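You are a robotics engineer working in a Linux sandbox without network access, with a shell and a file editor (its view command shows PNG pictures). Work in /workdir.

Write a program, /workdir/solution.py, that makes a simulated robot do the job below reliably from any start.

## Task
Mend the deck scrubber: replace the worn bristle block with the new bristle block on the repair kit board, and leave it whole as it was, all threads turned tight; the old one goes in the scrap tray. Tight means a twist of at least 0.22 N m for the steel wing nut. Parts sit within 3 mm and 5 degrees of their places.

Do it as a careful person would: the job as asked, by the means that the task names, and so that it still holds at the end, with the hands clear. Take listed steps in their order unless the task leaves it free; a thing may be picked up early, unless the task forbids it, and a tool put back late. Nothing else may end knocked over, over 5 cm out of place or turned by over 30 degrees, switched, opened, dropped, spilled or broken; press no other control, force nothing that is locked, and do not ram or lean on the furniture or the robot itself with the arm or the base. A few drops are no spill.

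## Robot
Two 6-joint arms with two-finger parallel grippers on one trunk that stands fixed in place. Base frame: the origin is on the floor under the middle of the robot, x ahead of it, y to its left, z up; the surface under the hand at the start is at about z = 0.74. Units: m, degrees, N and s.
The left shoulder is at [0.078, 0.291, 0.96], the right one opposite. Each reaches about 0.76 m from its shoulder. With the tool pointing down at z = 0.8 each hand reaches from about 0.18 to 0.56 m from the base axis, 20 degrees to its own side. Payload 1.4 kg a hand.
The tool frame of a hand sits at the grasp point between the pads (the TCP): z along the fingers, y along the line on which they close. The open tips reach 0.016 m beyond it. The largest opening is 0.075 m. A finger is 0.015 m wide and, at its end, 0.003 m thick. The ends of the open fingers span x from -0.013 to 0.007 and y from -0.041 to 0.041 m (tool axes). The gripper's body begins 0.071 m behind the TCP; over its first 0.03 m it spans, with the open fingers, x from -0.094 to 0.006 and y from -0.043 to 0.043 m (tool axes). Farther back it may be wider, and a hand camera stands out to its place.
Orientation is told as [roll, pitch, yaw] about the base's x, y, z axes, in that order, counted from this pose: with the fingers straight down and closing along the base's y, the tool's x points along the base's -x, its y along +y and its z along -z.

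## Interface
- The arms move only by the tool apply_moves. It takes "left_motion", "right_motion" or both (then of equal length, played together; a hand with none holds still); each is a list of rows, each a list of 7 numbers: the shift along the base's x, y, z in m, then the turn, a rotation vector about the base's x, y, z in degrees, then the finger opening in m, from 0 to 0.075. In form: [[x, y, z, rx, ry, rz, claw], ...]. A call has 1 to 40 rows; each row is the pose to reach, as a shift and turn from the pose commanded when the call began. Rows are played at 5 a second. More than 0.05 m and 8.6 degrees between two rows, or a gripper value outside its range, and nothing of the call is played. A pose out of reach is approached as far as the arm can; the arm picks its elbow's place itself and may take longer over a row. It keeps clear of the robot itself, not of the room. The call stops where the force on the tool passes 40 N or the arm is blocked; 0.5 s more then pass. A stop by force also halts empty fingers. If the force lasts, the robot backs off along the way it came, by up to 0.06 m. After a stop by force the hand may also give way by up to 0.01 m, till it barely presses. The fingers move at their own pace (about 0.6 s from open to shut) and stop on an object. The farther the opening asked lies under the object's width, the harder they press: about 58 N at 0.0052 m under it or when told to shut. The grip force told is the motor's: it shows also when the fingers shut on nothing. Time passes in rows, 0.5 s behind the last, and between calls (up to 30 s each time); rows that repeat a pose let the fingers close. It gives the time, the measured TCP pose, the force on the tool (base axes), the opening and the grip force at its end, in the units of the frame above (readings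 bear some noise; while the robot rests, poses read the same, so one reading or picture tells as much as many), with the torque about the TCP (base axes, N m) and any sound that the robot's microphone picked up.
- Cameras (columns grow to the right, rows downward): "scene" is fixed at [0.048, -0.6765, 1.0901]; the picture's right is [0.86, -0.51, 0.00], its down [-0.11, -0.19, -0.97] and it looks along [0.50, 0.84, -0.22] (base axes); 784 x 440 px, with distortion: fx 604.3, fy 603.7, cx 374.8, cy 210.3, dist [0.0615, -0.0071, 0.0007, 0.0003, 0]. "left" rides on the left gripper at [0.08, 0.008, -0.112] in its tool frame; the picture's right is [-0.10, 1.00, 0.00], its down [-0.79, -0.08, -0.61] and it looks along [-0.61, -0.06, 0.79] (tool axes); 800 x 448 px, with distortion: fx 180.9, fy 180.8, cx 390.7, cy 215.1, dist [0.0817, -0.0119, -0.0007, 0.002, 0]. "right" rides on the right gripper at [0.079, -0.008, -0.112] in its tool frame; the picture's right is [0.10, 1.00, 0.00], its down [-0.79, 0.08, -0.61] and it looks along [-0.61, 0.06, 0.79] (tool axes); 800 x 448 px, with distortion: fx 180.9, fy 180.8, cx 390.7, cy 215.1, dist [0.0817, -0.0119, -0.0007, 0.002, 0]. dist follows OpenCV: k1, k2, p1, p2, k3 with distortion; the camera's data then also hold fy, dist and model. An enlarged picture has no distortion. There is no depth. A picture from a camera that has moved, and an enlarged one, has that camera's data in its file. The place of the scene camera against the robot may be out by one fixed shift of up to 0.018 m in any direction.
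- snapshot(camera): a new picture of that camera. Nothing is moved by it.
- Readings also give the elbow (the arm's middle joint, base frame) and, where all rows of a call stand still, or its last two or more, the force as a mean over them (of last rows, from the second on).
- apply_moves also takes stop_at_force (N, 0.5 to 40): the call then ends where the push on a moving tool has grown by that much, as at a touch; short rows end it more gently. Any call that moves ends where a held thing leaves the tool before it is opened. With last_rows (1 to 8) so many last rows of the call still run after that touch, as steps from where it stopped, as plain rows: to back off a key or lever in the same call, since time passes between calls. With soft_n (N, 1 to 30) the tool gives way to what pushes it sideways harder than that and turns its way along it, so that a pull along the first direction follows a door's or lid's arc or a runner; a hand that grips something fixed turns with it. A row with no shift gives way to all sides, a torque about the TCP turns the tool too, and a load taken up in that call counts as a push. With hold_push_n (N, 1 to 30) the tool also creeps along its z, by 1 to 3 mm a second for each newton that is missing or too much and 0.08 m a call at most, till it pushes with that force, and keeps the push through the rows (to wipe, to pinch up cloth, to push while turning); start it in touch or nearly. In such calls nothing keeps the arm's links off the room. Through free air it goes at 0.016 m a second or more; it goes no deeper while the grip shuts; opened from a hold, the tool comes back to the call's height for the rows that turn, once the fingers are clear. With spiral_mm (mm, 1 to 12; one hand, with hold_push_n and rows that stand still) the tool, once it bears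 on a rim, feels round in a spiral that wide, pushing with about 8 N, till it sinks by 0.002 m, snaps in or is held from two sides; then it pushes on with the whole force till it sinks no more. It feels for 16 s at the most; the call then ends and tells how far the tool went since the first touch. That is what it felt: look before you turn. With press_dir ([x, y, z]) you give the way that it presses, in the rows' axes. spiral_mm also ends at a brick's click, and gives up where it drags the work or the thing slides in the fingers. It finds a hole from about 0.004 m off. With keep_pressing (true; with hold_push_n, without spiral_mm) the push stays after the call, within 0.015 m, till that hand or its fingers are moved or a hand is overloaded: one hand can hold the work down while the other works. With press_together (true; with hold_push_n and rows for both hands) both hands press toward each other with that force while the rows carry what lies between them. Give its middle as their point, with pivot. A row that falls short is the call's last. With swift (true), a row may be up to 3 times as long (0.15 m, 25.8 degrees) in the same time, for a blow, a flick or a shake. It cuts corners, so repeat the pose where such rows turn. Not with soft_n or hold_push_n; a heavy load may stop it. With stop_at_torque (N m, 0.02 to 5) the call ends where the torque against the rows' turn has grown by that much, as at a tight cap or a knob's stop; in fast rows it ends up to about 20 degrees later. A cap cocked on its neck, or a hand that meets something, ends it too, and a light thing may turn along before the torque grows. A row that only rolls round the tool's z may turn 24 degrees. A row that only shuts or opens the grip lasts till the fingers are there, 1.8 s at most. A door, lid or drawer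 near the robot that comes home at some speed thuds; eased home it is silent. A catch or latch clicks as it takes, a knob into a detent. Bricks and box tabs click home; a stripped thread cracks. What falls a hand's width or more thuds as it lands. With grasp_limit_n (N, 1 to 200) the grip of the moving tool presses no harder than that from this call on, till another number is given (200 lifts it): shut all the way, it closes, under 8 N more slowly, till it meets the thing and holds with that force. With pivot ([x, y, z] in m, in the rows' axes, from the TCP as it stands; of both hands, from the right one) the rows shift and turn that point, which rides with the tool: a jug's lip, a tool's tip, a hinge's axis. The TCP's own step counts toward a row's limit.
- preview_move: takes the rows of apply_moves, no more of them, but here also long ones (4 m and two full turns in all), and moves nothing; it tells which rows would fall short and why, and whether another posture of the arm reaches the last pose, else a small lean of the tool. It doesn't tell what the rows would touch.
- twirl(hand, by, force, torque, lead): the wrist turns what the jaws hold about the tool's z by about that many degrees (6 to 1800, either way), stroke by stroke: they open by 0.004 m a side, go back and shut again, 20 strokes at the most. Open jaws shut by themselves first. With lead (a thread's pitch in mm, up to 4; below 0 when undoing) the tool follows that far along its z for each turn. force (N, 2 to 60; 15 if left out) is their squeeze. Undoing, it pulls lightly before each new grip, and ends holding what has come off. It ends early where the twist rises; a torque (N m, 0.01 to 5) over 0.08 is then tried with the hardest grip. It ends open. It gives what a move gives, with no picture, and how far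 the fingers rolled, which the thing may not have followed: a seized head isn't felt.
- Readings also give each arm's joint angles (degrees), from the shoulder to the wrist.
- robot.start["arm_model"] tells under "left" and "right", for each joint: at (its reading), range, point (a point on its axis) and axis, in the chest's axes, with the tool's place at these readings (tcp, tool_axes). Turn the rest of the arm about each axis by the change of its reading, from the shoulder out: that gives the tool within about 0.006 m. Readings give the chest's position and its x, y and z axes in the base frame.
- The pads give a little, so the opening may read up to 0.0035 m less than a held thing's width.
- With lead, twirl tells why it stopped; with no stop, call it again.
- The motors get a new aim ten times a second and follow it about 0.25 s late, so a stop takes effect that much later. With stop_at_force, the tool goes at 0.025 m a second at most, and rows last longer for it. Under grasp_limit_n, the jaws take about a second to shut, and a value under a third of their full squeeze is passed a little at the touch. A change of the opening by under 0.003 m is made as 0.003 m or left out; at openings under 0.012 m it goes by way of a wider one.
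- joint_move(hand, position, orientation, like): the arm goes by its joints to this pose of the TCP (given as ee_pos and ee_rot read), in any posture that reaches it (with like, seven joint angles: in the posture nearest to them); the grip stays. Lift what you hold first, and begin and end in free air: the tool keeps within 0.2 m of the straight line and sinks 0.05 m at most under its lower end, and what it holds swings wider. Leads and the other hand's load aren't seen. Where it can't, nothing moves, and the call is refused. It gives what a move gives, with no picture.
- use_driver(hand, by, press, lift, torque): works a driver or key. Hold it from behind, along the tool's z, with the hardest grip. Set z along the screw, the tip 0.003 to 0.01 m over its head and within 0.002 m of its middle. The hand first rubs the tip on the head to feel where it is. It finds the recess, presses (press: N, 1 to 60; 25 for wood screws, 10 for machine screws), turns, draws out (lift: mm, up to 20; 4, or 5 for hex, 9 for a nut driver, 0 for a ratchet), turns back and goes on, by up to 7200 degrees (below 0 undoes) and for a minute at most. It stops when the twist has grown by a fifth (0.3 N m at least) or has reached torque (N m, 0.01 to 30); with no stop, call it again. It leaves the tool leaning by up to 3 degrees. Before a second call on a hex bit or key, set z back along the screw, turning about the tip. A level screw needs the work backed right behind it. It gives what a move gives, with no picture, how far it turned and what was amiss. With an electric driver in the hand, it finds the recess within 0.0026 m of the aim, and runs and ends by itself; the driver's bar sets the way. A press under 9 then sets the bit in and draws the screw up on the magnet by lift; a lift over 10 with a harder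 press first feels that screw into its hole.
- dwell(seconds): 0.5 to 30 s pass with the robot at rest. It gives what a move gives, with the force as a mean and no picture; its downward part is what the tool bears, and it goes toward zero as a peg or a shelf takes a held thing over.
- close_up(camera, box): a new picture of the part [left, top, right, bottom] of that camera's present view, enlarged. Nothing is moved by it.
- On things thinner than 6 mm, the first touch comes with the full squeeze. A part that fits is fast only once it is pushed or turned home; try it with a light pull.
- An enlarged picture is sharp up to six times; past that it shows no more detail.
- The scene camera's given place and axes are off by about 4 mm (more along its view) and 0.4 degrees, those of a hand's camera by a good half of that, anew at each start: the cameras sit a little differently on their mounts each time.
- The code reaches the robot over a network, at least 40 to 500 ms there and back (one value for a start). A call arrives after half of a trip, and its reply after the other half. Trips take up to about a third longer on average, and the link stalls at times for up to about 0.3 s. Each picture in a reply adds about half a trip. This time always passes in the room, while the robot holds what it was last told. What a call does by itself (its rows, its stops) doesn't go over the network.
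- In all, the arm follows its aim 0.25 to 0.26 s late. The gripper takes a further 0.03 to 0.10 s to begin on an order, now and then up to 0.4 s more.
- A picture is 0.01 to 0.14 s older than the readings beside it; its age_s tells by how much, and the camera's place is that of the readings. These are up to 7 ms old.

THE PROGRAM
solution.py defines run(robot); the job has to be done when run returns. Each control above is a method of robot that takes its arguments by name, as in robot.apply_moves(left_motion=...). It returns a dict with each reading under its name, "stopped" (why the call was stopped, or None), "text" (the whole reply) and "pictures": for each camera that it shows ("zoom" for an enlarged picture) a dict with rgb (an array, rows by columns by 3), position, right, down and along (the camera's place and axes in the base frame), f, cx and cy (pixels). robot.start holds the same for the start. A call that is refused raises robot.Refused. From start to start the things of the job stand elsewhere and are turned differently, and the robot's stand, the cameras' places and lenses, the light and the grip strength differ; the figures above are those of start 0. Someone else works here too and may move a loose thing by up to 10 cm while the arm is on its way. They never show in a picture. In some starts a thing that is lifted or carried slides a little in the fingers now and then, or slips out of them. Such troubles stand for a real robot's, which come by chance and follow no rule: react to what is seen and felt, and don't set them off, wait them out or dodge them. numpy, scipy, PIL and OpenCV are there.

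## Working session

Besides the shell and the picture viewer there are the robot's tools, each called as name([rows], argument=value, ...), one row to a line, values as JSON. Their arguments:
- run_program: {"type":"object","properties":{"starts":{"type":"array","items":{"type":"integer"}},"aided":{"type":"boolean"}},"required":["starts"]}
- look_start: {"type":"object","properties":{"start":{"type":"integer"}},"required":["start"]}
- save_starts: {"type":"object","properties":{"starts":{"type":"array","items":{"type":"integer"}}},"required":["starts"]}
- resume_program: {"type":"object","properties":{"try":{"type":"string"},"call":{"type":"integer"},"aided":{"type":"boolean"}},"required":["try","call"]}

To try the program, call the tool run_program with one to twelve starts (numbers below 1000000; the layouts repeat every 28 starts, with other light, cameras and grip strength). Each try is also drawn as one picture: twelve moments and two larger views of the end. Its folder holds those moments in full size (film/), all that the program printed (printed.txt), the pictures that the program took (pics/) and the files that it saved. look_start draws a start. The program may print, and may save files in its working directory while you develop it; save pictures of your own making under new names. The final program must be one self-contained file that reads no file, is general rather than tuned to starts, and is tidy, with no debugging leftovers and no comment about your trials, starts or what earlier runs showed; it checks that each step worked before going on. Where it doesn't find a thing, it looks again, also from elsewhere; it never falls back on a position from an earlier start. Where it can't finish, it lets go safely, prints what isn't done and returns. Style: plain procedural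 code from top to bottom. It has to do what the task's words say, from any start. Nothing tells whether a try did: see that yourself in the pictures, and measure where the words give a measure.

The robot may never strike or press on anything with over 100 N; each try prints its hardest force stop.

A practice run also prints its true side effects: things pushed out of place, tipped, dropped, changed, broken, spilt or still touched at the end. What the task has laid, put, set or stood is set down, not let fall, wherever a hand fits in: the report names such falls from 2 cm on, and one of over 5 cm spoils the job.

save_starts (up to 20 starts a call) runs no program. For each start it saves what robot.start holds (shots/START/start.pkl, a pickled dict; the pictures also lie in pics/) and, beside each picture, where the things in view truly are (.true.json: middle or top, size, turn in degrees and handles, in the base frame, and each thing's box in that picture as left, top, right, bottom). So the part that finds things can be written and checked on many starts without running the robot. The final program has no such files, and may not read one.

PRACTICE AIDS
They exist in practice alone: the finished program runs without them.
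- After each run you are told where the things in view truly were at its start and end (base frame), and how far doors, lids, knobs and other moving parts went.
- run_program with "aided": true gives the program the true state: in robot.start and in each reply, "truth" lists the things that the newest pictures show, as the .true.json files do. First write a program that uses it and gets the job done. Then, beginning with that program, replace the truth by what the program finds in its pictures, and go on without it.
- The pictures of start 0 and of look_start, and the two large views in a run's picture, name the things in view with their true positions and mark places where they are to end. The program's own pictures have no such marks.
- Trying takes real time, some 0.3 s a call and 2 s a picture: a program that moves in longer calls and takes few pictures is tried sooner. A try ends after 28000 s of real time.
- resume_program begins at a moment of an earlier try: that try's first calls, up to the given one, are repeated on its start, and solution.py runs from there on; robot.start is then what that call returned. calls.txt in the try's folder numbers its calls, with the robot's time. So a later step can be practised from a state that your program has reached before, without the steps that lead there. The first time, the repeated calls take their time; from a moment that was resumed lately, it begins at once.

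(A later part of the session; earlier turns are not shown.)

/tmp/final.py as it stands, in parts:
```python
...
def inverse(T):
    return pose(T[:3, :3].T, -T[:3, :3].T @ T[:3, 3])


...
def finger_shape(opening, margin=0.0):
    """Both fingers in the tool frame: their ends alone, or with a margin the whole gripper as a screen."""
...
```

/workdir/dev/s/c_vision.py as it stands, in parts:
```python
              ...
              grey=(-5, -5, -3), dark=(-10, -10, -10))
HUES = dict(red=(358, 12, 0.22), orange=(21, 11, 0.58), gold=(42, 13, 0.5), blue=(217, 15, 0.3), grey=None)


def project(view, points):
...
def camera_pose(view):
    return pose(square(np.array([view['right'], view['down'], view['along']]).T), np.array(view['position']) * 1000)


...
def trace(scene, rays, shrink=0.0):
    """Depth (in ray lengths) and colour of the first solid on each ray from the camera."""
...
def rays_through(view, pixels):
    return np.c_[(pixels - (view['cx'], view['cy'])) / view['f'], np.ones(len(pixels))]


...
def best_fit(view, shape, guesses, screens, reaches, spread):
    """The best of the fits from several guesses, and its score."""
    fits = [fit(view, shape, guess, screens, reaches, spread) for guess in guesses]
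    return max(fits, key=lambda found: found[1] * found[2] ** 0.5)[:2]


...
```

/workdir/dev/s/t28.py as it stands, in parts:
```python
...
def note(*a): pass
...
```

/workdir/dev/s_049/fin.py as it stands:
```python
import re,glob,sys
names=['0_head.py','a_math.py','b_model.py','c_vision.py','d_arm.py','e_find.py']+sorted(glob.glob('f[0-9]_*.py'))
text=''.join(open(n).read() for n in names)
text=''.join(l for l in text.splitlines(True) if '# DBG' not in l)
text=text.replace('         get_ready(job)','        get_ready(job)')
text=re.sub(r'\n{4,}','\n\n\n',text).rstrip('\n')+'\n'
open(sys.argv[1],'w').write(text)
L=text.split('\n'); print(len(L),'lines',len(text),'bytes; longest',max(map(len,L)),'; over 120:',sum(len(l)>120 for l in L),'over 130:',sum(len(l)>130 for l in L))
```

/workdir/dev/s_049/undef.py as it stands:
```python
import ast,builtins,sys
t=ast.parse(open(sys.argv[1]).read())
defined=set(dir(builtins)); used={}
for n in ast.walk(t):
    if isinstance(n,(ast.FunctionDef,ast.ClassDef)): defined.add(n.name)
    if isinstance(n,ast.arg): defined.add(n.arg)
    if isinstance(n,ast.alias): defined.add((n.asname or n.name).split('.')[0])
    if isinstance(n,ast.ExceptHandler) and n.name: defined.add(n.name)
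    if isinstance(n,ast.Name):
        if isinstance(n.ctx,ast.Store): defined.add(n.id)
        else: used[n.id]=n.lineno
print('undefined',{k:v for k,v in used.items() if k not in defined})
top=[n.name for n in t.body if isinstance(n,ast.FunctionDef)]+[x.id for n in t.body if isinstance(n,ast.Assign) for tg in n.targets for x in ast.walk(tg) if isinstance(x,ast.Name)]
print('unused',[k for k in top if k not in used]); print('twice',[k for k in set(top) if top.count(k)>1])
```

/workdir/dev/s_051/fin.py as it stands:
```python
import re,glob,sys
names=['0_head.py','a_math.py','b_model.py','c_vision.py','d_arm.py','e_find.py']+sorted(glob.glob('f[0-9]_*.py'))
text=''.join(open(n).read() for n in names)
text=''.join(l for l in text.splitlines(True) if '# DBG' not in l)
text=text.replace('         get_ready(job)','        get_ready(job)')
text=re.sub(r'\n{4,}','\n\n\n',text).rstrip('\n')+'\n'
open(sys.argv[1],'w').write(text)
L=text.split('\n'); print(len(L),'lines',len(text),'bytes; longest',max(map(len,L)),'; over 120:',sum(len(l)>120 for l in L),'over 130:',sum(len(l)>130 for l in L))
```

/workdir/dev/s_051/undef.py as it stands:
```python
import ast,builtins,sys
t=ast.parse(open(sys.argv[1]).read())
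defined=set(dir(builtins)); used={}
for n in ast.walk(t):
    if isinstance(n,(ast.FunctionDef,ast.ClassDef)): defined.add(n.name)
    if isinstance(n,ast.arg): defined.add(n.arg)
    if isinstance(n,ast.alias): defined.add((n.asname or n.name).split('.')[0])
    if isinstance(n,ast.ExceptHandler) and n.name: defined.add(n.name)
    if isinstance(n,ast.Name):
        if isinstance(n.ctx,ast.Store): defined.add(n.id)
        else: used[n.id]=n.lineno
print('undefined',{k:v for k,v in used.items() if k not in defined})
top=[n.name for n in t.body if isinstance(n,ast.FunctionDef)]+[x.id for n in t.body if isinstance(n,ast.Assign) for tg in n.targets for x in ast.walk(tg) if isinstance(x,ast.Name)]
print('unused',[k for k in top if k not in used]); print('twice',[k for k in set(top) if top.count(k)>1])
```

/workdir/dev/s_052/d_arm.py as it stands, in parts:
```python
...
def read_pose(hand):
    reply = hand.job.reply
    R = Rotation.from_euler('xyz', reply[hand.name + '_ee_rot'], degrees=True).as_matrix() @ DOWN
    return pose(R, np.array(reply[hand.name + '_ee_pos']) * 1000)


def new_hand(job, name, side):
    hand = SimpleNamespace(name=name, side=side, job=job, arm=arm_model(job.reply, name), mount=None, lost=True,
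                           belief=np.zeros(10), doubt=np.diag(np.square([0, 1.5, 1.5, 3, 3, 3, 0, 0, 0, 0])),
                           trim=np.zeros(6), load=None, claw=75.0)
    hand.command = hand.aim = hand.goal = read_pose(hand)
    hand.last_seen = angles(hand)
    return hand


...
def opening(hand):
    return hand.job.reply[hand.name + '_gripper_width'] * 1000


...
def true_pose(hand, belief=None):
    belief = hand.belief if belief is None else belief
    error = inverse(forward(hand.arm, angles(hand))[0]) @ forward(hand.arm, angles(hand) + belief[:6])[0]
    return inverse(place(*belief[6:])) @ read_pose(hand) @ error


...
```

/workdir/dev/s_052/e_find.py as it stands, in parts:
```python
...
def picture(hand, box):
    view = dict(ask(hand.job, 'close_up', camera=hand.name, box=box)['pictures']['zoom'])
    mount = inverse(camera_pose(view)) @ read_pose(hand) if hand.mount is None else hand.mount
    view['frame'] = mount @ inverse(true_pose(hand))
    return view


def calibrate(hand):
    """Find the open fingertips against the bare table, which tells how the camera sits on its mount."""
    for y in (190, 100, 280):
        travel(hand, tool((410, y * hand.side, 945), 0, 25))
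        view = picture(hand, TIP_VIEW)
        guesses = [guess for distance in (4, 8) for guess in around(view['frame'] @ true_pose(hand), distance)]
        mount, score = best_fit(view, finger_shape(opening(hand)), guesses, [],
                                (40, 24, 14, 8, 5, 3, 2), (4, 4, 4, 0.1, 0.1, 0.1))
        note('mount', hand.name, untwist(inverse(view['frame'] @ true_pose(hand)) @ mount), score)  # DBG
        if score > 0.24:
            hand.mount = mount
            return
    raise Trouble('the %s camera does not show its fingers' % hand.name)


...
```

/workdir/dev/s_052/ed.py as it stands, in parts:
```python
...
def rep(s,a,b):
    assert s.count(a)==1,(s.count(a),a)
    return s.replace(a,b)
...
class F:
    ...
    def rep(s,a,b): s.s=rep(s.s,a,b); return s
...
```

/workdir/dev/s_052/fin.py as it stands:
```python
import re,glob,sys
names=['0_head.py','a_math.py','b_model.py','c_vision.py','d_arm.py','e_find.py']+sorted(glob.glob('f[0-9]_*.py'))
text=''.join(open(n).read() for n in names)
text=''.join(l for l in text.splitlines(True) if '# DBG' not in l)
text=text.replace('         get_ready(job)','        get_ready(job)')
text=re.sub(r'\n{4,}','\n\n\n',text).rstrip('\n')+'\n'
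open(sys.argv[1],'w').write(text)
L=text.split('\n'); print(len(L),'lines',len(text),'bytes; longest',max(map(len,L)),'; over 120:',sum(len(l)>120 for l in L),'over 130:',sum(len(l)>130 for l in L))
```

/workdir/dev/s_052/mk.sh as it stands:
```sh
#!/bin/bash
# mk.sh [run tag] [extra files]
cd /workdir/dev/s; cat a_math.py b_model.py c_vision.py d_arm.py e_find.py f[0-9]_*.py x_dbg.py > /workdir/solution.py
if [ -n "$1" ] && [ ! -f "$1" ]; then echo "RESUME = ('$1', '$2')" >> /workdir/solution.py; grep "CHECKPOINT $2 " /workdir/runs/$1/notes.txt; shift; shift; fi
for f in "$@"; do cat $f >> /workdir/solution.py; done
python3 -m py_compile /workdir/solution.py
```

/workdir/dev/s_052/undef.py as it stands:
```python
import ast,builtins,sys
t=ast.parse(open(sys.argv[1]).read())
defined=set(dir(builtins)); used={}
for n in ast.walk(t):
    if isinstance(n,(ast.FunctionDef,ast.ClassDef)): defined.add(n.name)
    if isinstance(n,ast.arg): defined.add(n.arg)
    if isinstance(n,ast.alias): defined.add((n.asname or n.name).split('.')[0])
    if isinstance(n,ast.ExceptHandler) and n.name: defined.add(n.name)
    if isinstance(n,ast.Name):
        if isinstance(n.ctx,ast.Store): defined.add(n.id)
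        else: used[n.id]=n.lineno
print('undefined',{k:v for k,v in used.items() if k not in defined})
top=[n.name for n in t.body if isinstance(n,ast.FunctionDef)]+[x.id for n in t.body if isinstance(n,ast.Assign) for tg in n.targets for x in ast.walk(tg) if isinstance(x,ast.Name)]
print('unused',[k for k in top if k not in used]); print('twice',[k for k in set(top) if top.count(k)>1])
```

```bash
cd /workdir/dev/s; python3 - <<'E'
exec(open('ed.py').read())
with F('d_arm.py') as f:
    f.rep("trim=np.zeros(6), load=None, claw=75.0)", "trim=np.zeros(6), load=None, claw=75.0, balance=np.ones(3))")
with F('e_find.py') as f:
    f.rep("""    mount = inverse(camera_pose(view)) @ read_pose(hand) if hand.mount is None else hand.mount
    view['frame'] = mount @ inverse(true_pose(hand))
    return view
""","""    mount = inverse(camera_pose(view)) @ read_pose(hand) if hand.mount is None else hand.mount
    view['frame'] = mount @ inverse(true_pose(hand))
    view['rgb'] = np.uint8(np.clip(np.rint(view['rgb'] * hand.balance), 0, 255))
    return view


def white_balance(view, fingers):
    \"\"\"Gains that take the cast out of a camera's colours, judged by the fingers, which are nearly grey.\"\"\"
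    height, width = view['rgb'].shape[:2]
    pixels = np.mgrid[:width:6, :height:6].reshape(2, -1).T
    u, v = pixels[np.isfinite(trace(fingers, rays_through(view, pixels), 0.5)[0])].T
    tone = view['rgb'][v, u].mean(0) / FINGER_TONE
    return np.clip((tone.mean() / tone) ** 0.75, 0.85, 1.15)
""")
    f.rep('''which tells how the camera sits on its mount."""
    for y in (190, 100, 280):''','''which tells how the camera sits and what cast it has."""
    fingers = finger_shape(opening(hand))
    for y in (190, 100, 280):''')
    f.rep("""        mount, score = best_fit(view, finger_shape(opening(hand)), guesses, [],
                                (40, 24, 14, 8, 5, 3, 2), (4, 4, 4, 0.1, 0.1, 0.1))
""","""        mount, score = best_fit(view, fingers, guesses, [], (40, 24, 14, 8, 5, 3, 2), (4, 4, 4, 0.1, 0.1, 0.1))
""")
    f.rep("""            hand.mount = mount
""","""            hand.mount, hand.balance = mount, white_balance(view, [(fingers, mount)])
            note('balance', hand.name, hand.balance)  # DBG
""")
with F('c_vision.py') as f:
    f.rep("grey=None)\n","grey=None)\nFINGER_TONE = (0.98, 1, 1.05)\n")
E
python3 fin.py /tmp/final.py && python3 undef.py /tmp/final.py; diff /tmp/final.py /workdir/solution.py; ./mk.sh; tail -5 /workdir/solution.py; grep -n "INJECT =" /workdir/solution.py; cat ev.sh
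```

```text
1844 lines 78330 bytes; longest 120 ; over 120: 0 over 130: 0
undefined {}
unused []
twice []
237,238c237
< HUES = dict(red=(358, 12, 0.22), orange=(21, 11, 0.58), gold=(42, 13, 0.5), blue=(217, 15, 0.3), grey=None)
< FINGER_TONE = (0.98, 1, 1.05)
---
> HUES = dict(red=(358, 12, 0.22), orange=(21, 11, 0.42), gold=(42, 13, 0.5), blue=(217, 15, 0.3), grey=None)
483c482
<                            trim=np.zeros(6), load=None, claw=75.0, balance=np.ones(3))
---
>                            trim=np.zeros(6), load=None, claw=75.0)
726d724
<     view['rgb'] = np.uint8(np.clip(np.rint(view['rgb'] * hand.balance), 0, 255))
730,738d727
< def white_balance(view, fingers):
<     """Gains that take the cast out of a camera's colours, judged by the fingers, which are nearly grey."""
<     height, width = view['rgb'].shape[:2]
<     pixels = np.mgrid[:width:6, :height:6].reshape(2, -1).T
<     u, v = pixels[np.isfinite(trace(fingers, rays_through(view, pixels), 0.5)[0])].T
<     tone = view['rgb'][v, u].mean(0) / FINGER_TONE
<     return np.clip((tone.mean() / tone) ** 0.75, 0.85, 1.15)
< 
< 
740,741c729
<     """Find the open fingertips against the bare table, which tells how the camera sits and what cast it has."""
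<     fingers = finger_shape(opening(hand))
---
>     """Find the open fingertips against the bare table, which tells how the camera sits on its mount."""
746c734,735
<         mount, score = best_fit(view, fingers, guesses, [], (40, 24, 14, 8, 5, 3, 2), (4, 4, 4, 0.1, 0.1, 0.1))
---
>         mount, score = best_fit(view, finger_shape(opening(hand)), guesses, [],
>                                 (40, 24, 14, 8, 5, 3, 2), (4, 4, 4, 0.1, 0.1, 0.1))
748c737
<             hand.mount, hand.balance = mount, white_balance(view, [(fingers, mount)])
---
>             hand.mount = mount
def tru(job, name, cam='scene'):
    r = job.robot.snapshot(camera=cam)
    return [(carry(inverse(holder_frame(job.left)), np.array(t['centre']) * 1000), t['yaw'], t.get('tilt')) for t in r['truth'] if t['name'] == name]


1927:INJECT = None; DROP = {}
#!/bin/bash
cd /workdir/runs; for d in $1_*; do t=$(grep -E "TROUBLE|INJECTED|GIVEN|MISSED|BLOCKED|^MET|EVENT" $d/notes.txt 2>/dev/null | cut -c1-70 | sed 's/TROUBLE the //; s/ [0-9.]*$//; s/\[.*//; s/ t [0-9].*//' | uniq -c | awk '{$1=$1};1' | tr '\n' ';' | cut -c1-${2:-400}); echo "$d: $t"; done
```

run_program(starts=[90013,90014,90015,90016,90017,90018,90019,90020,90021,90022,90023,90024])

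```text
start 90013: the program ran to its end; ended at 1136 s after 770 calls; force stops 0; side effects: none; picture: runs/053_start90013/film.png
truly, at the start (base frame, m): bristle block middle [0.51, 0.134, 0.787], turned -90.0 degrees; bristle block middle [0.51, 0.078, 0.787], turned -90.0 degrees; bristle block middle [0.562, -0.224, 0.775], turned 55.0 degrees; bristle block middle [0.51, -0.034, 0.787], turned -90.0 degrees; clamp bar middle [0.476, 0.05, 0.772], turned -90.0 degrees; steel wing nut middle [0.476, 0.05, 0.788], turned -90.0 degrees; worn bristle block middle [0.51, 0.022, 0.778], turned -90.0 degrees; scrap top [0.505, 0.285, 0.753], turned -90.0 degrees; scrubber holder middle [0.497, 0.05, 0.769], turned -90.0 degrees; repair kit board middle [0.49, 0.05, 0.747], turned -90.0 degrees; scrap tray middle [0.505, 0.285, 0.763], turned -90.0 degrees
truly, at the end (base frame, m): bristle block middle [0.51, 0.134, 0.787], turned -91.0 degrees; bristle block middle [0.51, 0.079, 0.787], turned -91.0 degrees; bristle block middle [0.509, 0.022, 0.787], turned -90.0 degrees; bristle block middle [0.509, -0.033, 0.787], turned -90.0 degrees; clamp bar middle [0.475, 0.05, 0.772], turned -90.0 degrees; steel wing nut middle [0.476, 0.051, 0.788], turned 6.0 degrees; worn bristle block middle [0.509, 0.282, 0.77], turned -87.0 degrees; scrap top [0.505, 0.285, 0.753], turned -90.0 degrees; scrap tray middle [0.505, 0.285, 0.763], turned -90.0 degrees; blue work t-shirt middle [0.457, -0.553, 0.784], its own corners (two of the hem, then the upper outer ends) [[0.466, -0.647, 0.743], [0.439, -0.543, 0.742], [0.586, -0.634, 0.752], [0.398, -0.622, 0.741]], the middle of its top edge [0.49, -0.443, 0.745], 12% lying open; scrubber holder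 middle [0.497, 0.05, 0.769], turned -91.0 degrees; repair kit board middle [0.49, 0.05, 0.747], turned -90.0 degrees
The wing nut is tight: it withstands 0.64 N m.

start 90014: the program ran to its end; ended at 1293 s after 727 calls; force stops 0; side effects: none; picture: runs/053_start90014/film.png
truly, at the start (base frame, m): bristle block middle [0.51, 0.134, 0.787], turned -90.0 degrees; bristle block middle [0.51, 0.078, 0.787], turned -90.0 degrees; bristle block middle [0.449, -0.2, 0.775], turned 124.0 degrees; bristle block middle [0.51, -0.034, 0.787], turned -90.0 degrees; clamp bar middle [0.476, 0.05, 0.772], turned -90.0 degrees; steel wing nut middle [0.476, 0.05, 0.788], turned -90.0 degrees; worn bristle block middle [0.51, 0.022, 0.778], turned -90.0 degrees; scrap top [0.505, 0.285, 0.753], turned -90.0 degrees; scrap tray middle [0.505, 0.285, 0.763], turned -90.0 degrees; scrubber holder middle [0.497, 0.05, 0.769], turned -90.0 degrees; repair kit board middle [0.49, 0.05, 0.747], turned -90.0 degrees
truly, at the end (base frame, m): bristle block middle [0.511, 0.134, 0.787], turned -90.0 degrees; bristle block middle [0.51, 0.078, 0.787], turned -91.0 degrees; bristle block middle [0.51, 0.021, 0.787], turned -91.0 degrees; bristle block middle [0.509, -0.034, 0.787], turned -90.0 degrees; clamp bar middle [0.477, 0.049, 0.772], turned -91.0 degrees; steel wing nut middle [0.476, 0.05, 0.788], turned 10.0 degrees; worn bristle block middle [0.505, 0.286, 0.77], turned -87.0 degrees; scrap top [0.506, 0.285, 0.753], turned -90.0 degrees; scrap tray middle [0.506, 0.285, 0.763], turned -90.0 degrees; blue work t-shirt middle [0.457, -0.553, 0.784], its own corners (two of the hem, then the upper outer ends) [[0.466, -0.647, 0.743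], [0.439, -0.543, 0.742], [0.586, -0.634, 0.752], [0.398, -0.622, 0.741]], the middle of its top edge [0.49, -0.443, 0.745], 12% lying open; scrubber holder middle [0.498, 0.05, 0.769], turned -90.0 degrees; repair kit board middle [0.49, 0.05, 0.747], turned -90.0 degrees
Taking up the step again, because the new block is not where it was.
The wing nut is tight: it withstands 0.54 N m.

start 90015: the program ran to its end; ended at 1091 s after 757 calls; force stops 0; side effects: none; picture: runs/053_start90015/film.png
truly, at the start (base frame, m): bristle block middle [0.51, 0.134, 0.787], turned -90.0 degrees; bristle block middle [0.51, 0.078, 0.787], turned -90.0 degrees; bristle block middle [0.553, -0.152, 0.775], turned -175.0 degrees; bristle block middle [0.51, -0.034, 0.787], turned -90.0 degrees; clamp bar middle [0.476, 0.05, 0.772], turned -90.0 degrees; steel wing nut middle [0.476, 0.05, 0.788], turned -90.0 degrees; worn bristle block middle [0.51, 0.022, 0.778], turned -90.0 degrees; scrap top [0.505, 0.285, 0.753], turned -90.0 degrees; scrubber holder middle [0.497, 0.05, 0.769], turned -90.0 degrees; repair kit board middle [0.49, 0.05, 0.747], turned -90.0 degrees; scrap tray middle [0.505, 0.285, 0.763], turned -90.0 degrees
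truly, at the end (base frame, m): bristle block middle [0.51, 0.134, 0.787], turned -91.0 degrees; bristle block middle [0.509, 0.078, 0.787], turned -91.0 degrees; bristle block middle [0.509, 0.021, 0.787], turned -90.0 degrees; bristle block middle [0.509, -0.034, 0.787], turned -91.0 degrees; clamp bar middle [0.475, 0.049, 0.772], turned -90.0 degrees; steel wing nut middle [0.476, 0.05, 0.788], turned 10.0 degrees; worn bristle block middle [0.507, 0.284, 0.77], turned -87.0 degrees; scrap top [0.505, 0.285, 0.753], turned -90.0 degrees; scrap tray middle [0.505, 0.285, 0.763], turned -90.0 degrees; blue work t-shirt middle [0.457, -0.553, 0.784], its own corners (two of the hem, then the upper outer ends) [[0.466, -0.647, 0.743], [0.439, -0.543, 0.742], [0.586, -0.634, 0.752], [0.398, -0.622, 0.741]], the middle of its top edge [0.49, -0.443, 0.745], 12% lying open; scrubber holder middle [0.497, 0.05, 0.769], turned -90.0 degrees; repair kit board middle [0.49, 0.05, 0.747], turned -90.0 degrees
The wing nut is tight: it withstands 0.68 N m.

start 90016: the program ran to its end; ended at 1114 s after 736 calls; force stops 0; side effects: none; picture: runs/053_start90016/film.png
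truly, at the start (base frame, m): bristle block middle [0.407, 0.101, 0.787], turned -45.0 degrees; bristle block middle [0.447, 0.062, 0.787], turned -45.0 degrees; bristle block middle [0.56, -0.122, 0.775], turned -150.0 degrees; bristle block middle [0.526, -0.017, 0.787], turned -45.0 degrees; clamp bar middle [0.443, 0.018, 0.772], turned -45.0 degrees; steel wing nut middle [0.443, 0.018, 0.788], turned -45.0 degrees; worn bristle block middle [0.486, 0.022, 0.778], turned -45.0 degrees; scrap top [0.297, 0.205, 0.753], turned -45.0 degrees; scrap tray middle [0.297, 0.205, 0.763], turned -45.0 degrees; scrubber holder middle [0.458, 0.033, 0.769], turned -45.0 degrees; repair kit board middle [0.453, 0.028, 0.747], turned -45.0 degrees
truly, at the end (base frame, m): bristle block middle [0.408, 0.102, 0.787], turned -45.0 degrees; bristle block middle [0.447, 0.063, 0.787], turned -45.0 degrees; bristle block middle [0.488, 0.022, 0.787], turned -45.0 degrees; bristle block middle [0.526, -0.017, 0.787], turned -45.0 degrees; clamp bar middle [0.445, 0.019, 0.772], turned -45.0 degrees; steel wing nut middle [0.443, 0.019, 0.788], turned 41.0 degrees; worn bristle block middle [0.303, 0.208, 0.77], turned -45.0 degrees; scrap top [0.297, 0.205, 0.753], turned -45.0 degrees; scrap tray middle [0.297, 0.205, 0.763], turned -45.0 degrees; scrubber holder middle [0.459, 0.034, 0.769], turned -45.0 degrees; repair kit board middle [0.453, 0.028, 0.747], turned -45.0 degrees
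The wing nut is tight: it withstands 0.56 N m.

start 90017: the program ran to its end; ended at 1110 s after 738 calls; force stops 0; side effects: none; picture: runs/053_start90017/film.png
truly, at the start (base frame, m): bristle block middle [0.51, 0.134, 0.787], turned -90.0 degrees; bristle block middle [0.51, 0.078, 0.787], turned -90.0 degrees; bristle block middle [0.549, -0.188, 0.775], turned 74.0 degrees; bristle block middle [0.51, -0.034, 0.787], turned -90.0 degrees; clamp bar middle [0.476, 0.05, 0.772], turned -90.0 degrees; steel wing nut middle [0.476, 0.05, 0.788], turned -90.0 degrees; worn bristle block middle [0.51, 0.022, 0.778], turned -90.0 degrees; scrap top [0.505, 0.285, 0.753], turned -90.0 degrees; scrap tray middle [0.505, 0.285, 0.763], turned -90.0 degrees; scrubber holder middle [0.497, 0.05, 0.769], turned -90.0 degrees; repair kit board middle [0.49, 0.05, 0.747], turned -90.0 degrees
truly, at the end (base frame, m): bristle block middle [0.51, 0.134, 0.787], turned -90.0 degrees; bristle block middle [0.51, 0.079, 0.787], turned -91.0 degrees; bristle block middle [0.509, 0.022, 0.787], turned -90.0 degrees; bristle block middle [0.509, -0.033, 0.787], turned -91.0 degrees; clamp bar middle [0.475, 0.05, 0.772], turned -90.0 degrees; steel wing nut middle [0.476, 0.051, 0.788], turned 6.0 degrees; worn bristle block middle [0.504, 0.285, 0.77], turned -87.0 degrees; scrap top [0.505, 0.285, 0.753], turned -90.0 degrees; scrap tray middle [0.505, 0.285, 0.763], turned -90.0 degrees; blue work t-shirt middle [0.457, -0.553, 0.784], its own corners (two of the hem, then the upper outer ends) [[0.466, -0.647, 0.743], [0.439, -0.543, 0.742], [0.586, -0.634, 0.752], [0.398, -0.622, 0.741]], the middle of its top edge [0.49, -0.443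, 0.745], 12% lying open; scrubber holder middle [0.497, 0.05, 0.769], turned -90.0 degrees; repair kit board middle [0.49, 0.05, 0.747], turned -90.0 degrees
The wing nut is tight: it withstands 0.70 N m.

start 90018: the program ran to its end; ended at 1043 s after 675 calls; force stops 0; side effects: none; picture: runs/053_start90018/film.png
truly, at the start (base frame, m): bristle block middle [0.51, 0.134, 0.787], turned -90.0 degrees; bristle block middle [0.51, 0.078, 0.787], turned -90.0 degrees; bristle block middle [0.527, -0.216, 0.775], turned -38.0 degrees; bristle block middle [0.51, -0.034, 0.787], turned -90.0 degrees; clamp bar middle [0.476, 0.05, 0.772], turned -90.0 degrees; steel wing nut middle [0.476, 0.05, 0.788], turned -90.0 degrees; worn bristle block middle [0.51, 0.022, 0.778], turned -90.0 degrees; scrap top [0.505, 0.285, 0.753], turned -90.0 degrees; scrap tray middle [0.505, 0.285, 0.763], turned -90.0 degrees; scrubber holder middle [0.497, 0.05, 0.769], turned -90.0 degrees; repair kit board middle [0.49, 0.05, 0.747], turned -90.0 degrees
truly, at the end (base frame, m): bristle block middle [0.51, 0.134, 0.787], turned -90.0 degrees; bristle block middle [0.51, 0.079, 0.787], turned -91.0 degrees; bristle block middle [0.509, 0.022, 0.787], turned -90.0 degrees; bristle block middle [0.509, -0.033, 0.787], turned -91.0 degrees; clamp bar middle [0.475, 0.05, 0.772], turned -91.0 degrees; steel wing nut middle [0.476, 0.051, 0.788], turned -3.0 degrees; worn bristle block middle [0.506, 0.284, 0.77], turned -90.0 degrees; scrap top [0.505, 0.285, 0.753], turned -90.0 degrees; scrap tray middle [0.505, 0.285, 0.763], turned -90.0 degrees; blue work t-shirt middle [0.457, -0.553, 0.784], its own corners (two of the hem, then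 the upper outer ends) [[0.466, -0.647, 0.743], [0.439, -0.543, 0.742], [0.586, -0.634, 0.752], [0.398, -0.622, 0.741]], the middle of its top edge [0.49, -0.443, 0.745], 12% lying open; scrubber holder middle [0.497, 0.05, 0.769], turned -90.0 degrees; repair kit board middle [0.49, 0.05, 0.747], turned -90.0 degrees
Taking up the step again, because the new block is not where it was.
Taking up the step again, because the wing nut slipped out of the fingers.
The wing nut is tight: it withstands 0.62 N m.

start 90019: the program ran to its end; ended at 1238 s after 791 calls; force stops 0; side effects: none; picture: runs/053_start90019/film.png
truly, at the start (base frame, m): bristle block middle [0.51, 0.134, 0.787], turned -90.0 degrees; bristle block middle [0.51, 0.078, 0.787], turned -90.0 degrees; bristle block middle [0.565, -0.121, 0.775], turned 102.0 degrees; bristle block middle [0.51, -0.034, 0.787], turned -90.0 degrees; clamp bar middle [0.476, 0.05, 0.772], turned -90.0 degrees; steel wing nut middle [0.476, 0.05, 0.788], turned -90.0 degrees; worn bristle block middle [0.51, 0.022, 0.778], turned -90.0 degrees; scrap top [0.505, 0.285, 0.753], turned -90.0 degrees; scrubber holder middle [0.497, 0.05, 0.769], turned -90.0 degrees; repair kit board middle [0.49, 0.05, 0.747], turned -90.0 degrees; scrap tray middle [0.505, 0.285, 0.763], turned -90.0 degrees
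truly, at the end (base frame, m): bristle block middle [0.511, 0.134, 0.787], turned -91.0 degrees; bristle block middle [0.51, 0.078, 0.787], turned -91.0 degrees; bristle block middle [0.51, 0.021, 0.787], turned -90.0 degrees; bristle block middle [0.509, -0.034, 0.787], turned -91.0 degrees; clamp bar middle [0.477, 0.049, 0.772], turned -90.0 degrees; steel wing nut middle [0.476, 0.05, 0.788], turned 14.0 degrees; worn bristle block middle [0.503, 0.288, 0.77], turned -87.0 degrees; scrap top [0.505, 0.285, 0.753], turned -90.0 degrees; scrap tray middle [0.505, 0.285, 0.763], turned -90.0 degrees; blue work t-shirt middle [0.457, -0.553, 0.784], its own corners (two of the hem, then the upper outer ends) [[0.466, -0.647, 0.743], [0.439, -0.543, 0.742], [0.586, -0.634, 0.752], [0.398, -0.622, 0.741]], the middle of its top edge [0.49, -0.443, 0.745], 12% lying open; scrubber holder middle [0.498, 0.05, 0.769], turned -90.0 degrees; repair kit board middle [0.49, 0.05, 0.747], turned -90.0 degrees
Taking up the step again, because the new block has slid in the fingers.
The wing nut is tight: it withstands 0.59 N m.

start 90020: the program ran to its end; ended at 1161 s after 688 calls; force stops 0; side effects: none; picture: runs/053_start90020/film.png
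truly, at the start (base frame, m): bristle block middle [0.51, 0.134, 0.787], turned -90.0 degrees; bristle block middle [0.51, 0.078, 0.787], turned -90.0 degrees; bristle block middle [0.542, -0.215, 0.775], turned 134.0 degrees; bristle block middle [0.51, -0.034, 0.787], turned -90.0 degrees; clamp bar middle [0.476, 0.05, 0.772], turned -90.0 degrees; steel wing nut middle [0.476, 0.05, 0.788], turned -90.0 degrees; worn bristle block middle [0.51, 0.022, 0.778], turned -90.0 degrees; scrap top [0.505, 0.285, 0.753], turned -90.0 degrees; blue work t-shirt middle [0.457, -0.553, 0.784], its own corners (two of the hem, then the upper outer ends) [[0.466, -0.647, 0.743], [0.439, -0.543, 0.742], [0.586, -0.634, 0.752], [0.398, -0.622, 0.741]], the middle of its top edge [0.49, -0.443, 0.745], 12% lying open; scrap tray middle [0.505, 0.285, 0.763], turned -90.0 degrees; scrubber holder middle [0.497, 0.05, 0.769], turned -90.0 degrees; repair kit board middle [0.49, 0.05, 0.747], turned -90.0 degrees
truly, at the end (base frame, m): bristle block middle [0.51, 0.133, 0.787], turned -90.0 degrees; bristle block middle [0.51, 0.078, 0.787], turned -90.0 degrees; bristle block middle [0.509, 0.021, 0.787], turned -89.0 degrees; bristle block middle [0.509, -0.034, 0.787], turned -90.0 degrees; clamp bar middle [0.475, 0.049, 0.772], turned -90.0 degrees; steel wing nut middle [0.476, 0.05, 0.788], turned -10.0 degrees; worn bristle block middle [0.507, 0.284, 0.77], turned -87.0 degrees; scrap top [0.505, 0.285, 0.753], turned -90.0 degrees; scrap tray middle [0.505, 0.285, 0.763], turned -90.0 degrees; blue work t-shirt middle [0.457, -0.553, 0.784], its own corners (two of the hem, then the upper outer ends) [[0.466, -0.647, 0.743], [0.439, -0.543, 0.742], [0.586,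 -0.634, 0.752], [0.398, -0.622, 0.741]], the middle of its top edge [0.49, -0.443, 0.745], 12% lying open; scrubber holder middle [0.497, 0.05, 0.769], turned -90.0 degrees; repair kit board middle [0.49, 0.05, 0.747], turned -90.0 degrees
The wing nut is tight: it withstands 0.63 N m.

start 90021: the program ran to its end; ended at 1034 s after 722 calls; force stops 0; side effects: none; picture: runs/053_start90021/film.png
truly, at the start (base frame, m): bristle block middle [0.51, 0.134, 0.787], turned -90.0 degrees; bristle block middle [0.51, 0.078, 0.787], turned -90.0 degrees; bristle block middle [0.437, -0.168, 0.775], turned 174.0 degrees; bristle block middle [0.51, -0.034, 0.787], turned -90.0 degrees; clamp bar middle [0.476, 0.05, 0.772], turned -90.0 degrees; steel wing nut middle [0.476, 0.05, 0.788], turned -90.0 degrees; worn bristle block middle [0.51, 0.022, 0.778], turned -90.0 degrees; scrap top [0.505, 0.285, 0.753], turned -90.0 degrees; blue work t-shirt middle [0.457, -0.553, 0.784], its own corners (two of the hem, then the upper outer ends) [[0.466, -0.647, 0.743], [0.439, -0.543, 0.742], [0.586, -0.634, 0.752], [0.398, -0.622, 0.741]], the middle of its top edge [0.49, -0.443, 0.745], 12% lying open; scrap tray middle [0.505, 0.285, 0.763], turned -90.0 degrees; scrubber holder middle [0.497, 0.05, 0.769], turned -90.0 degrees; repair kit board middle [0.49, 0.05, 0.747], turned -90.0 degrees
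truly, at the end (base frame, m): bristle block middle [0.51, 0.135, 0.787], turned -90.0 degrees; bristle block middle [0.509, 0.079, 0.787], turned -91.0 degrees; bristle block middle [0.509, 0.022, 0.787], turned -90.0 degrees; bristle block middle [0.509, -0.033, 0.787], turned -90.0 degrees; clamp bar middle [0.475, 0.05, 0.772], turned -90.0 degrees; steel wing nut middle [0.475, 0.051, 0.788], turned 8.0 degrees; worn bristle block middle [0.507, 0.282, 0.77], turned -90.0 degrees; scrap top [0.505, 0.285, 0.753], turned -90.0 degrees; scrap tray middle [0.505, 0.285, 0.763], turned -90.0 degrees; blue work t-shirt middle [0.457, -0.553, 0.784], its own corners (two of the hem, then the upper outer ends) [[0.466, -0.647, 0.743], [0.439, -0.543, 0.742], [0.586, -0.634, 0.752], [0.398, -0.622, 0.741]], the middle of its top edge [0.49, -0.443, 0.745], 12% lying open; scrubber holder middle [0.497, 0.051, 0.769], turned -90.0 degrees; repair kit board middle [0.49, 0.05, 0.747], turned -90.0 degrees
The wing nut is tight: it withstands 0.62 N m.

start 90022: the program ran to its end; ended at 1038 s after 694 calls; force stops 0; side effects: none; picture: runs/053_start90022/film.png
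truly, at the start (base frame, m): bristle block middle [0.51, 0.134, 0.787], turned -90.0 degrees; bristle block middle [0.51, 0.078, 0.787], turned -90.0 degrees; bristle block middle [0.477, -0.16, 0.775], turned -46.0 degrees; bristle block middle [0.51, -0.034, 0.787], turned -90.0 degrees; clamp bar middle [0.476, 0.05, 0.772], turned -90.0 degrees; steel wing nut middle [0.476, 0.05, 0.788], turned -90.0 degrees; worn bristle block middle [0.51, 0.022, 0.778], turned -90.0 degrees; scrap top [0.505, 0.285, 0.753], turned -90.0 degrees; scrap tray middle [0.505, 0.285, 0.763], turned -90.0 degrees; scrubber holder middle [0.497, 0.05, 0.769], turned -90.0 degrees; repair kit board middle [0.49, 0.05, 0.747], turned -90.0 degrees
truly, at the end (base frame, m): bristle block middle [0.51, 0.134, 0.787], turned -90.0 degrees; bristle block middle [0.509, 0.079, 0.787], turned -91.0 degrees; bristle block middle [0.509, 0.022, 0.787], turned -90.0 degrees; bristle block middle [0.509, -0.033, 0.787], turned -90.0 degrees; clamp bar middle [0.475, 0.05, 0.772], turned -90.0 degrees; steel wing nut middle [0.475, 0.051, 0.788], turned 11.0 degrees; worn bristle block middle [0.505, 0.283, 0.77], turned -90.0 degrees; scrap top [0.505, 0.285, 0.753], turned -90.0 degrees; scrap tray middle [0.505, 0.285, 0.763], turned -90.0 degrees; blue work t-shirt middle [0.457, -0.553, 0.784], its own corners (two of the hem, then the upper outer ends) [[0.466, -0.647, 0.743], [0.439, -0.543, 0.742], [0.586, -0.634, 0.752], [0.398, -0.622, 0.741]], the middle of its top edge [0.49, -0.443, 0.745], 12% lying open; scrubber holder middle [0.497, 0.05, 0.769], turned -90.0 degrees; repair kit board middle [0.489, 0.05, 0.747], turned -90.0 degrees
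The wing nut is tight: it withstands 0.55 N m.

start 90023: the program ran to its end; ended at 1201 s after 738 calls; force stops 0; side effects: none; picture: runs/053_start90023/film.png
truly, at the start (base frame, m): bristle block middle [0.407, 0.101, 0.787], turned -45.0 degrees; bristle block middle [0.447, 0.062, 0.787], turned -45.0 degrees; bristle block middle [0.623, -0.164, 0.775], turned 2.0 degrees; bristle block middle [0.526, -0.017, 0.787], turned -45.0 degrees; clamp bar middle [0.443, 0.018, 0.772], turned -45.0 degrees; steel wing nut middle [0.443, 0.018, 0.788], turned -45.0 degrees; worn bristle block middle [0.486, 0.022, 0.778], turned -45.0 degrees; scrap top [0.297, 0.205, 0.753], turned -45.0 degrees; scrap tray middle [0.297, 0.205, 0.763], turned -45.0 degrees; scrubber holder middle [0.458, 0.033, 0.769], turned -45.0 degrees; repair kit board middle [0.453, 0.028, 0.747], turned -45.0 degrees
truly, at the end (base frame, m): bristle block middle [0.408, 0.102, 0.787], turned -45.0 degrees; bristle block middle [0.446, 0.062, 0.787], turned -46.0 degrees; bristle block middle [0.486, 0.021, 0.787], turned -45.0 degrees; bristle block middle [0.525, -0.018, 0.787], turned -45.0 degrees; clamp bar middle [0.443, 0.017, 0.772], turned -45.0 degrees; steel wing nut middle [0.442, 0.018, 0.788], turned 54.0 degrees; worn bristle block middle [0.301, 0.202, 0.77], turned -45.0 degrees; scrap top [0.297, 0.205, 0.753], turned -45.0 degrees; scrap tray middle [0.297, 0.205, 0.763], turned -45.0 degrees; scrubber holder middle [0.458, 0.033, 0.769], turned -46.0 degrees; repair kit board middle [0.452, 0.028, 0.747], turned -45.0 degrees
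The wing nut is tight: it withstands 0.64 N m.

start 90024: the program ran to its end; ended at 1111 s after 796 calls; force stops 0; side effects: none; picture: runs/053_start90024/film.png
truly, at the start (base frame, m): bristle block middle [0.407, 0.101, 0.787], turned -45.0 degrees; bristle block middle [0.447, 0.062, 0.787], turned -45.0 degrees; bristle block middle [0.594, -0.132, 0.775], turned 170.0 degrees; bristle block middle [0.526, -0.017, 0.787], turned -45.0 degrees; clamp bar middle [0.443, 0.018, 0.772], turned -45.0 degrees; steel wing nut middle [0.443, 0.018, 0.788], turned -45.0 degrees; worn bristle block middle [0.486, 0.022, 0.778], turned -45.0 degrees; scrap top [0.297, 0.205, 0.753], turned -45.0 degrees; scrap tray middle [0.297, 0.205, 0.763], turned -45.0 degrees; scrubber holder middle [0.458, 0.033, 0.769], turned -45.0 degrees; repair kit board middle [0.453, 0.028, 0.747], turned -45.0 degrees
truly, at the end (base frame, m): bristle block middle [0.407, 0.101, 0.787], turned -45.0 degrees; bristle block middle [0.446, 0.062, 0.787], turned -46.0 degrees; bristle block middle [0.486, 0.021, 0.787], turned -45.0 degrees; bristle block middle [0.525, -0.018, 0.787], turned -45.0 degrees; clamp bar middle [0.442, 0.018, 0.772], turned -46.0 degrees; steel wing nut middle [0.442, 0.018, 0.788], turned 57.0 degrees; worn bristle block middle [0.302, 0.207, 0.77], turned -45.0 degrees; scrap top [0.296, 0.205, 0.753], turned -45.0 degrees; scrap tray middle [0.296, 0.205, 0.763], turned -45.0 degrees; scrubber holder middle [0.457, 0.033, 0.769], turned -45.0 degrees; repair kit board middle [0.452, 0.028, 0.747], turned -45.0 degrees
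Taking up the step again, because the new block is not where it was.
The wing nut is tight: it withstands 0.58 N m.
```

```bash
cd /workdir/dev/s; ./ev.sh 053; grep -h "^balance" /workdir/runs/053_*/notes.txt | tr '\n' ' ' | cut -c1-1200; echo; grep -n "TROUBLE" -B12 -A30 /workdir/runs/053_start90018/notes.txt | sed -n '/slipped/,$p' | cut -c1-170 | head -50
```

```text
053_start90013: 
053_start90014: 1 new block is not where it was;
053_start90015: 
053_start90016: 
053_start90017: 
053_start90018: 1 new block is not where it was;1 EVENT 464 669.4 None stopped in row 9 (left hand): the held thing left;1 wing nut slipped out of the fingers;
053_start90019: 1 new block has slid in the fingers;
053_start90020: 
053_start90021: 
053_start90022: 
053_start90023: 
053_start90024: 1 new block is not where it was;
balance left [0.98 1.   1.02] balance right [1.01 1.   0.99] balance left [0.98 1.02 1.  ] balance right [0.98 1.01 1.01] balance left [1.07 0.99 0.95] balance right [1.02 1.   0.98] balance left [1.01 1.01 0.98] balance right [1.08 1.   0.93] balance left [1.   0.99 1.01] balance right [1.   0.99 1.01] balance left [0.97 1.   1.03] balance right [1. 1. 1.] balance left [0.99 1.   1.  ] balance right [1.01 1.   0.99] balance left [0.99 1.   1.01] balance right [1.01 0.99 1.  ] balance left [0.9  1.01 1.12] balance right [0.99 0.99 1.02] balance left [1.02 1.   0.99] balance right [1.03 0.99 0.98] balance left [1.07 0.99 0.95] balance right [1.01 1.   0.99] balance left [1.   1.01 0.99] balance right [1.05 1.   0.96] 

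537:TROUBLE the wing nut slipped out of the fingers 669.4
538-CHECKPOINT trouble464 call 464 t 669.4
539-look left [ 2.25 -0.21  1.01 -0.08  2.26 -0.3 ] [0.68 0.67 0.67 0.67] 604
540-      #191 c468 t674
541-   merits [0.35 0.36 0.27 0.24 0.2  0.2  0.17 0.17 0.21 0.18 0.24 0.24 0.23 0.23 0.27]
542-see wing nut [-21.63  41.5   11.83  -0.     0.08   3.08] 0.63
543-      #192 c468 t674
544-look left [-2.19  2.66 -1.36  0.1  -2.03  0.39] [0.52 0.53 0.53 0.55] 528
545-      #193 c471 t679
546-see wing nut [-21.98  42.31  11.8    0.    -0.     3.91] 0.61
547-      #194 c471 t679
548-look left [ 0.26 -1.73  0.52  0.05 -0.4  -0.09] [0.54 0.54 0.53 0.55] 545
549-      #195 c473 t681
550-see wing nut [-22.1   42.4   11.81  -0.    -0.     3.8 ] 0.64
551-      #196 c473 t681
552-   descend [ 1.59  0.38 -0.32]
553-look left [ 0.78 -1.09 -0.61  1.02  1.02 -0.05] [0.53 0.53 0.54 0.56] 561
554-      #197 c478 t688
555-see wing nut [-22.05  41.61  40.13  -1.54   0.15   3.81] 0.69
556-      #198 c479 t688
557-   held wing nut [ 0.27 -0.03 -0.05 -2.08 -0.63  0.1 ] all [ 0.27 -0.03 -0.05 -2.08 -0.63  0.1 ] w 2.9 at [-22.05  41.61  40.13] 0.69
558-look left [1.06 1.33 0.26 0.54 0.62 0.23] [0.57 0.54 0.56 0.57] 561
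559-      #199 c481 t690
560-see wing nut [-20.9   43.28  44.96  -0.6    0.14   3.74] 0.69
561-      #200 c482 t690
562-   held wing nut [ 0.   -0.02  0.03 -0.16 -0.07 -0.04] all [ 0.28 -0.05 -0.03 -2.24 -0.7   0.06] w 2.9 at [-20.9   43.28  44.96] 0.69
563-see wing nut [-25.31  -0.84  46.17  -0.38  -0.17  -0.05] 0.62
564-      #201 c485 t694
565-   held wing nut [ 0.01 -0.12 -0.15 -0.16 -0.08  0.06] all [ 0.29 -0.17 -0.17 -2.4  -0.78  0.12] w 2.9 at [-25.31  -0.84  46.17] 0.62
566-see wing nut [-1.38 -0.95 45.91  1.04  0.91  1.14] 0.57
567-      #202 c487 t695
```

View /workdir/runs/053_start90018/film.png

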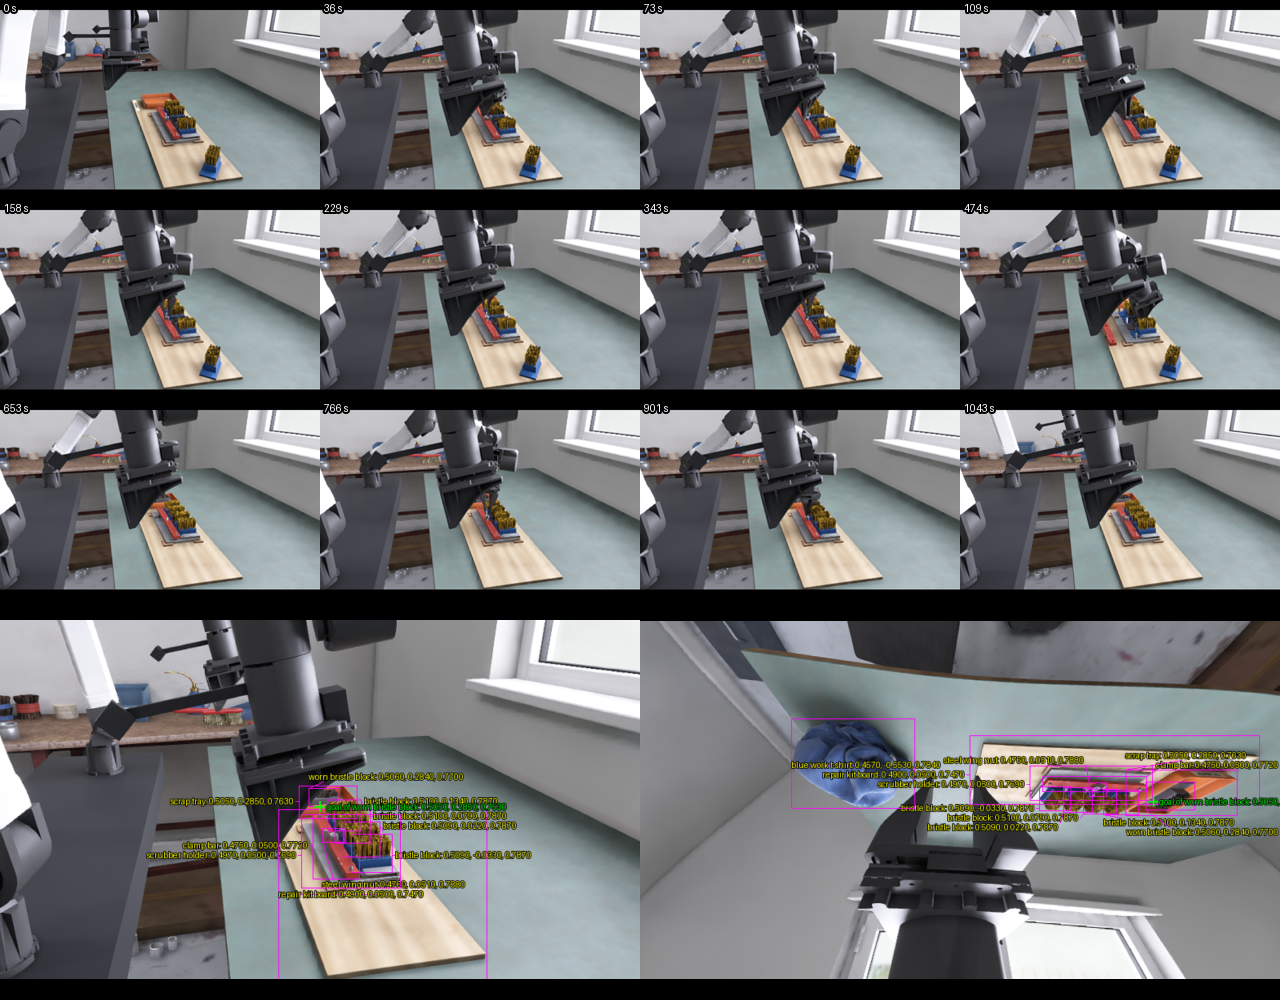

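```bash
cd /workdir/dev; rm -rf s_053; mkdir s_053; cp s/*.py s/*.sh s_053/; cd s; python3 fin.py /workdir/solution.py && python3 undef.py /workdir/solution.py; python3 -m py_compile /workdir/solution.py; grep -nE "DBG|note\(|record\(|pickle|open\(|truth|inject|checkpoint" /workdir/solution.py | head
```

```text
1844 lines 78330 bytes; longest 120 ; over 120: 0 over 130: 0
undefined {}
unused []
twice []
```

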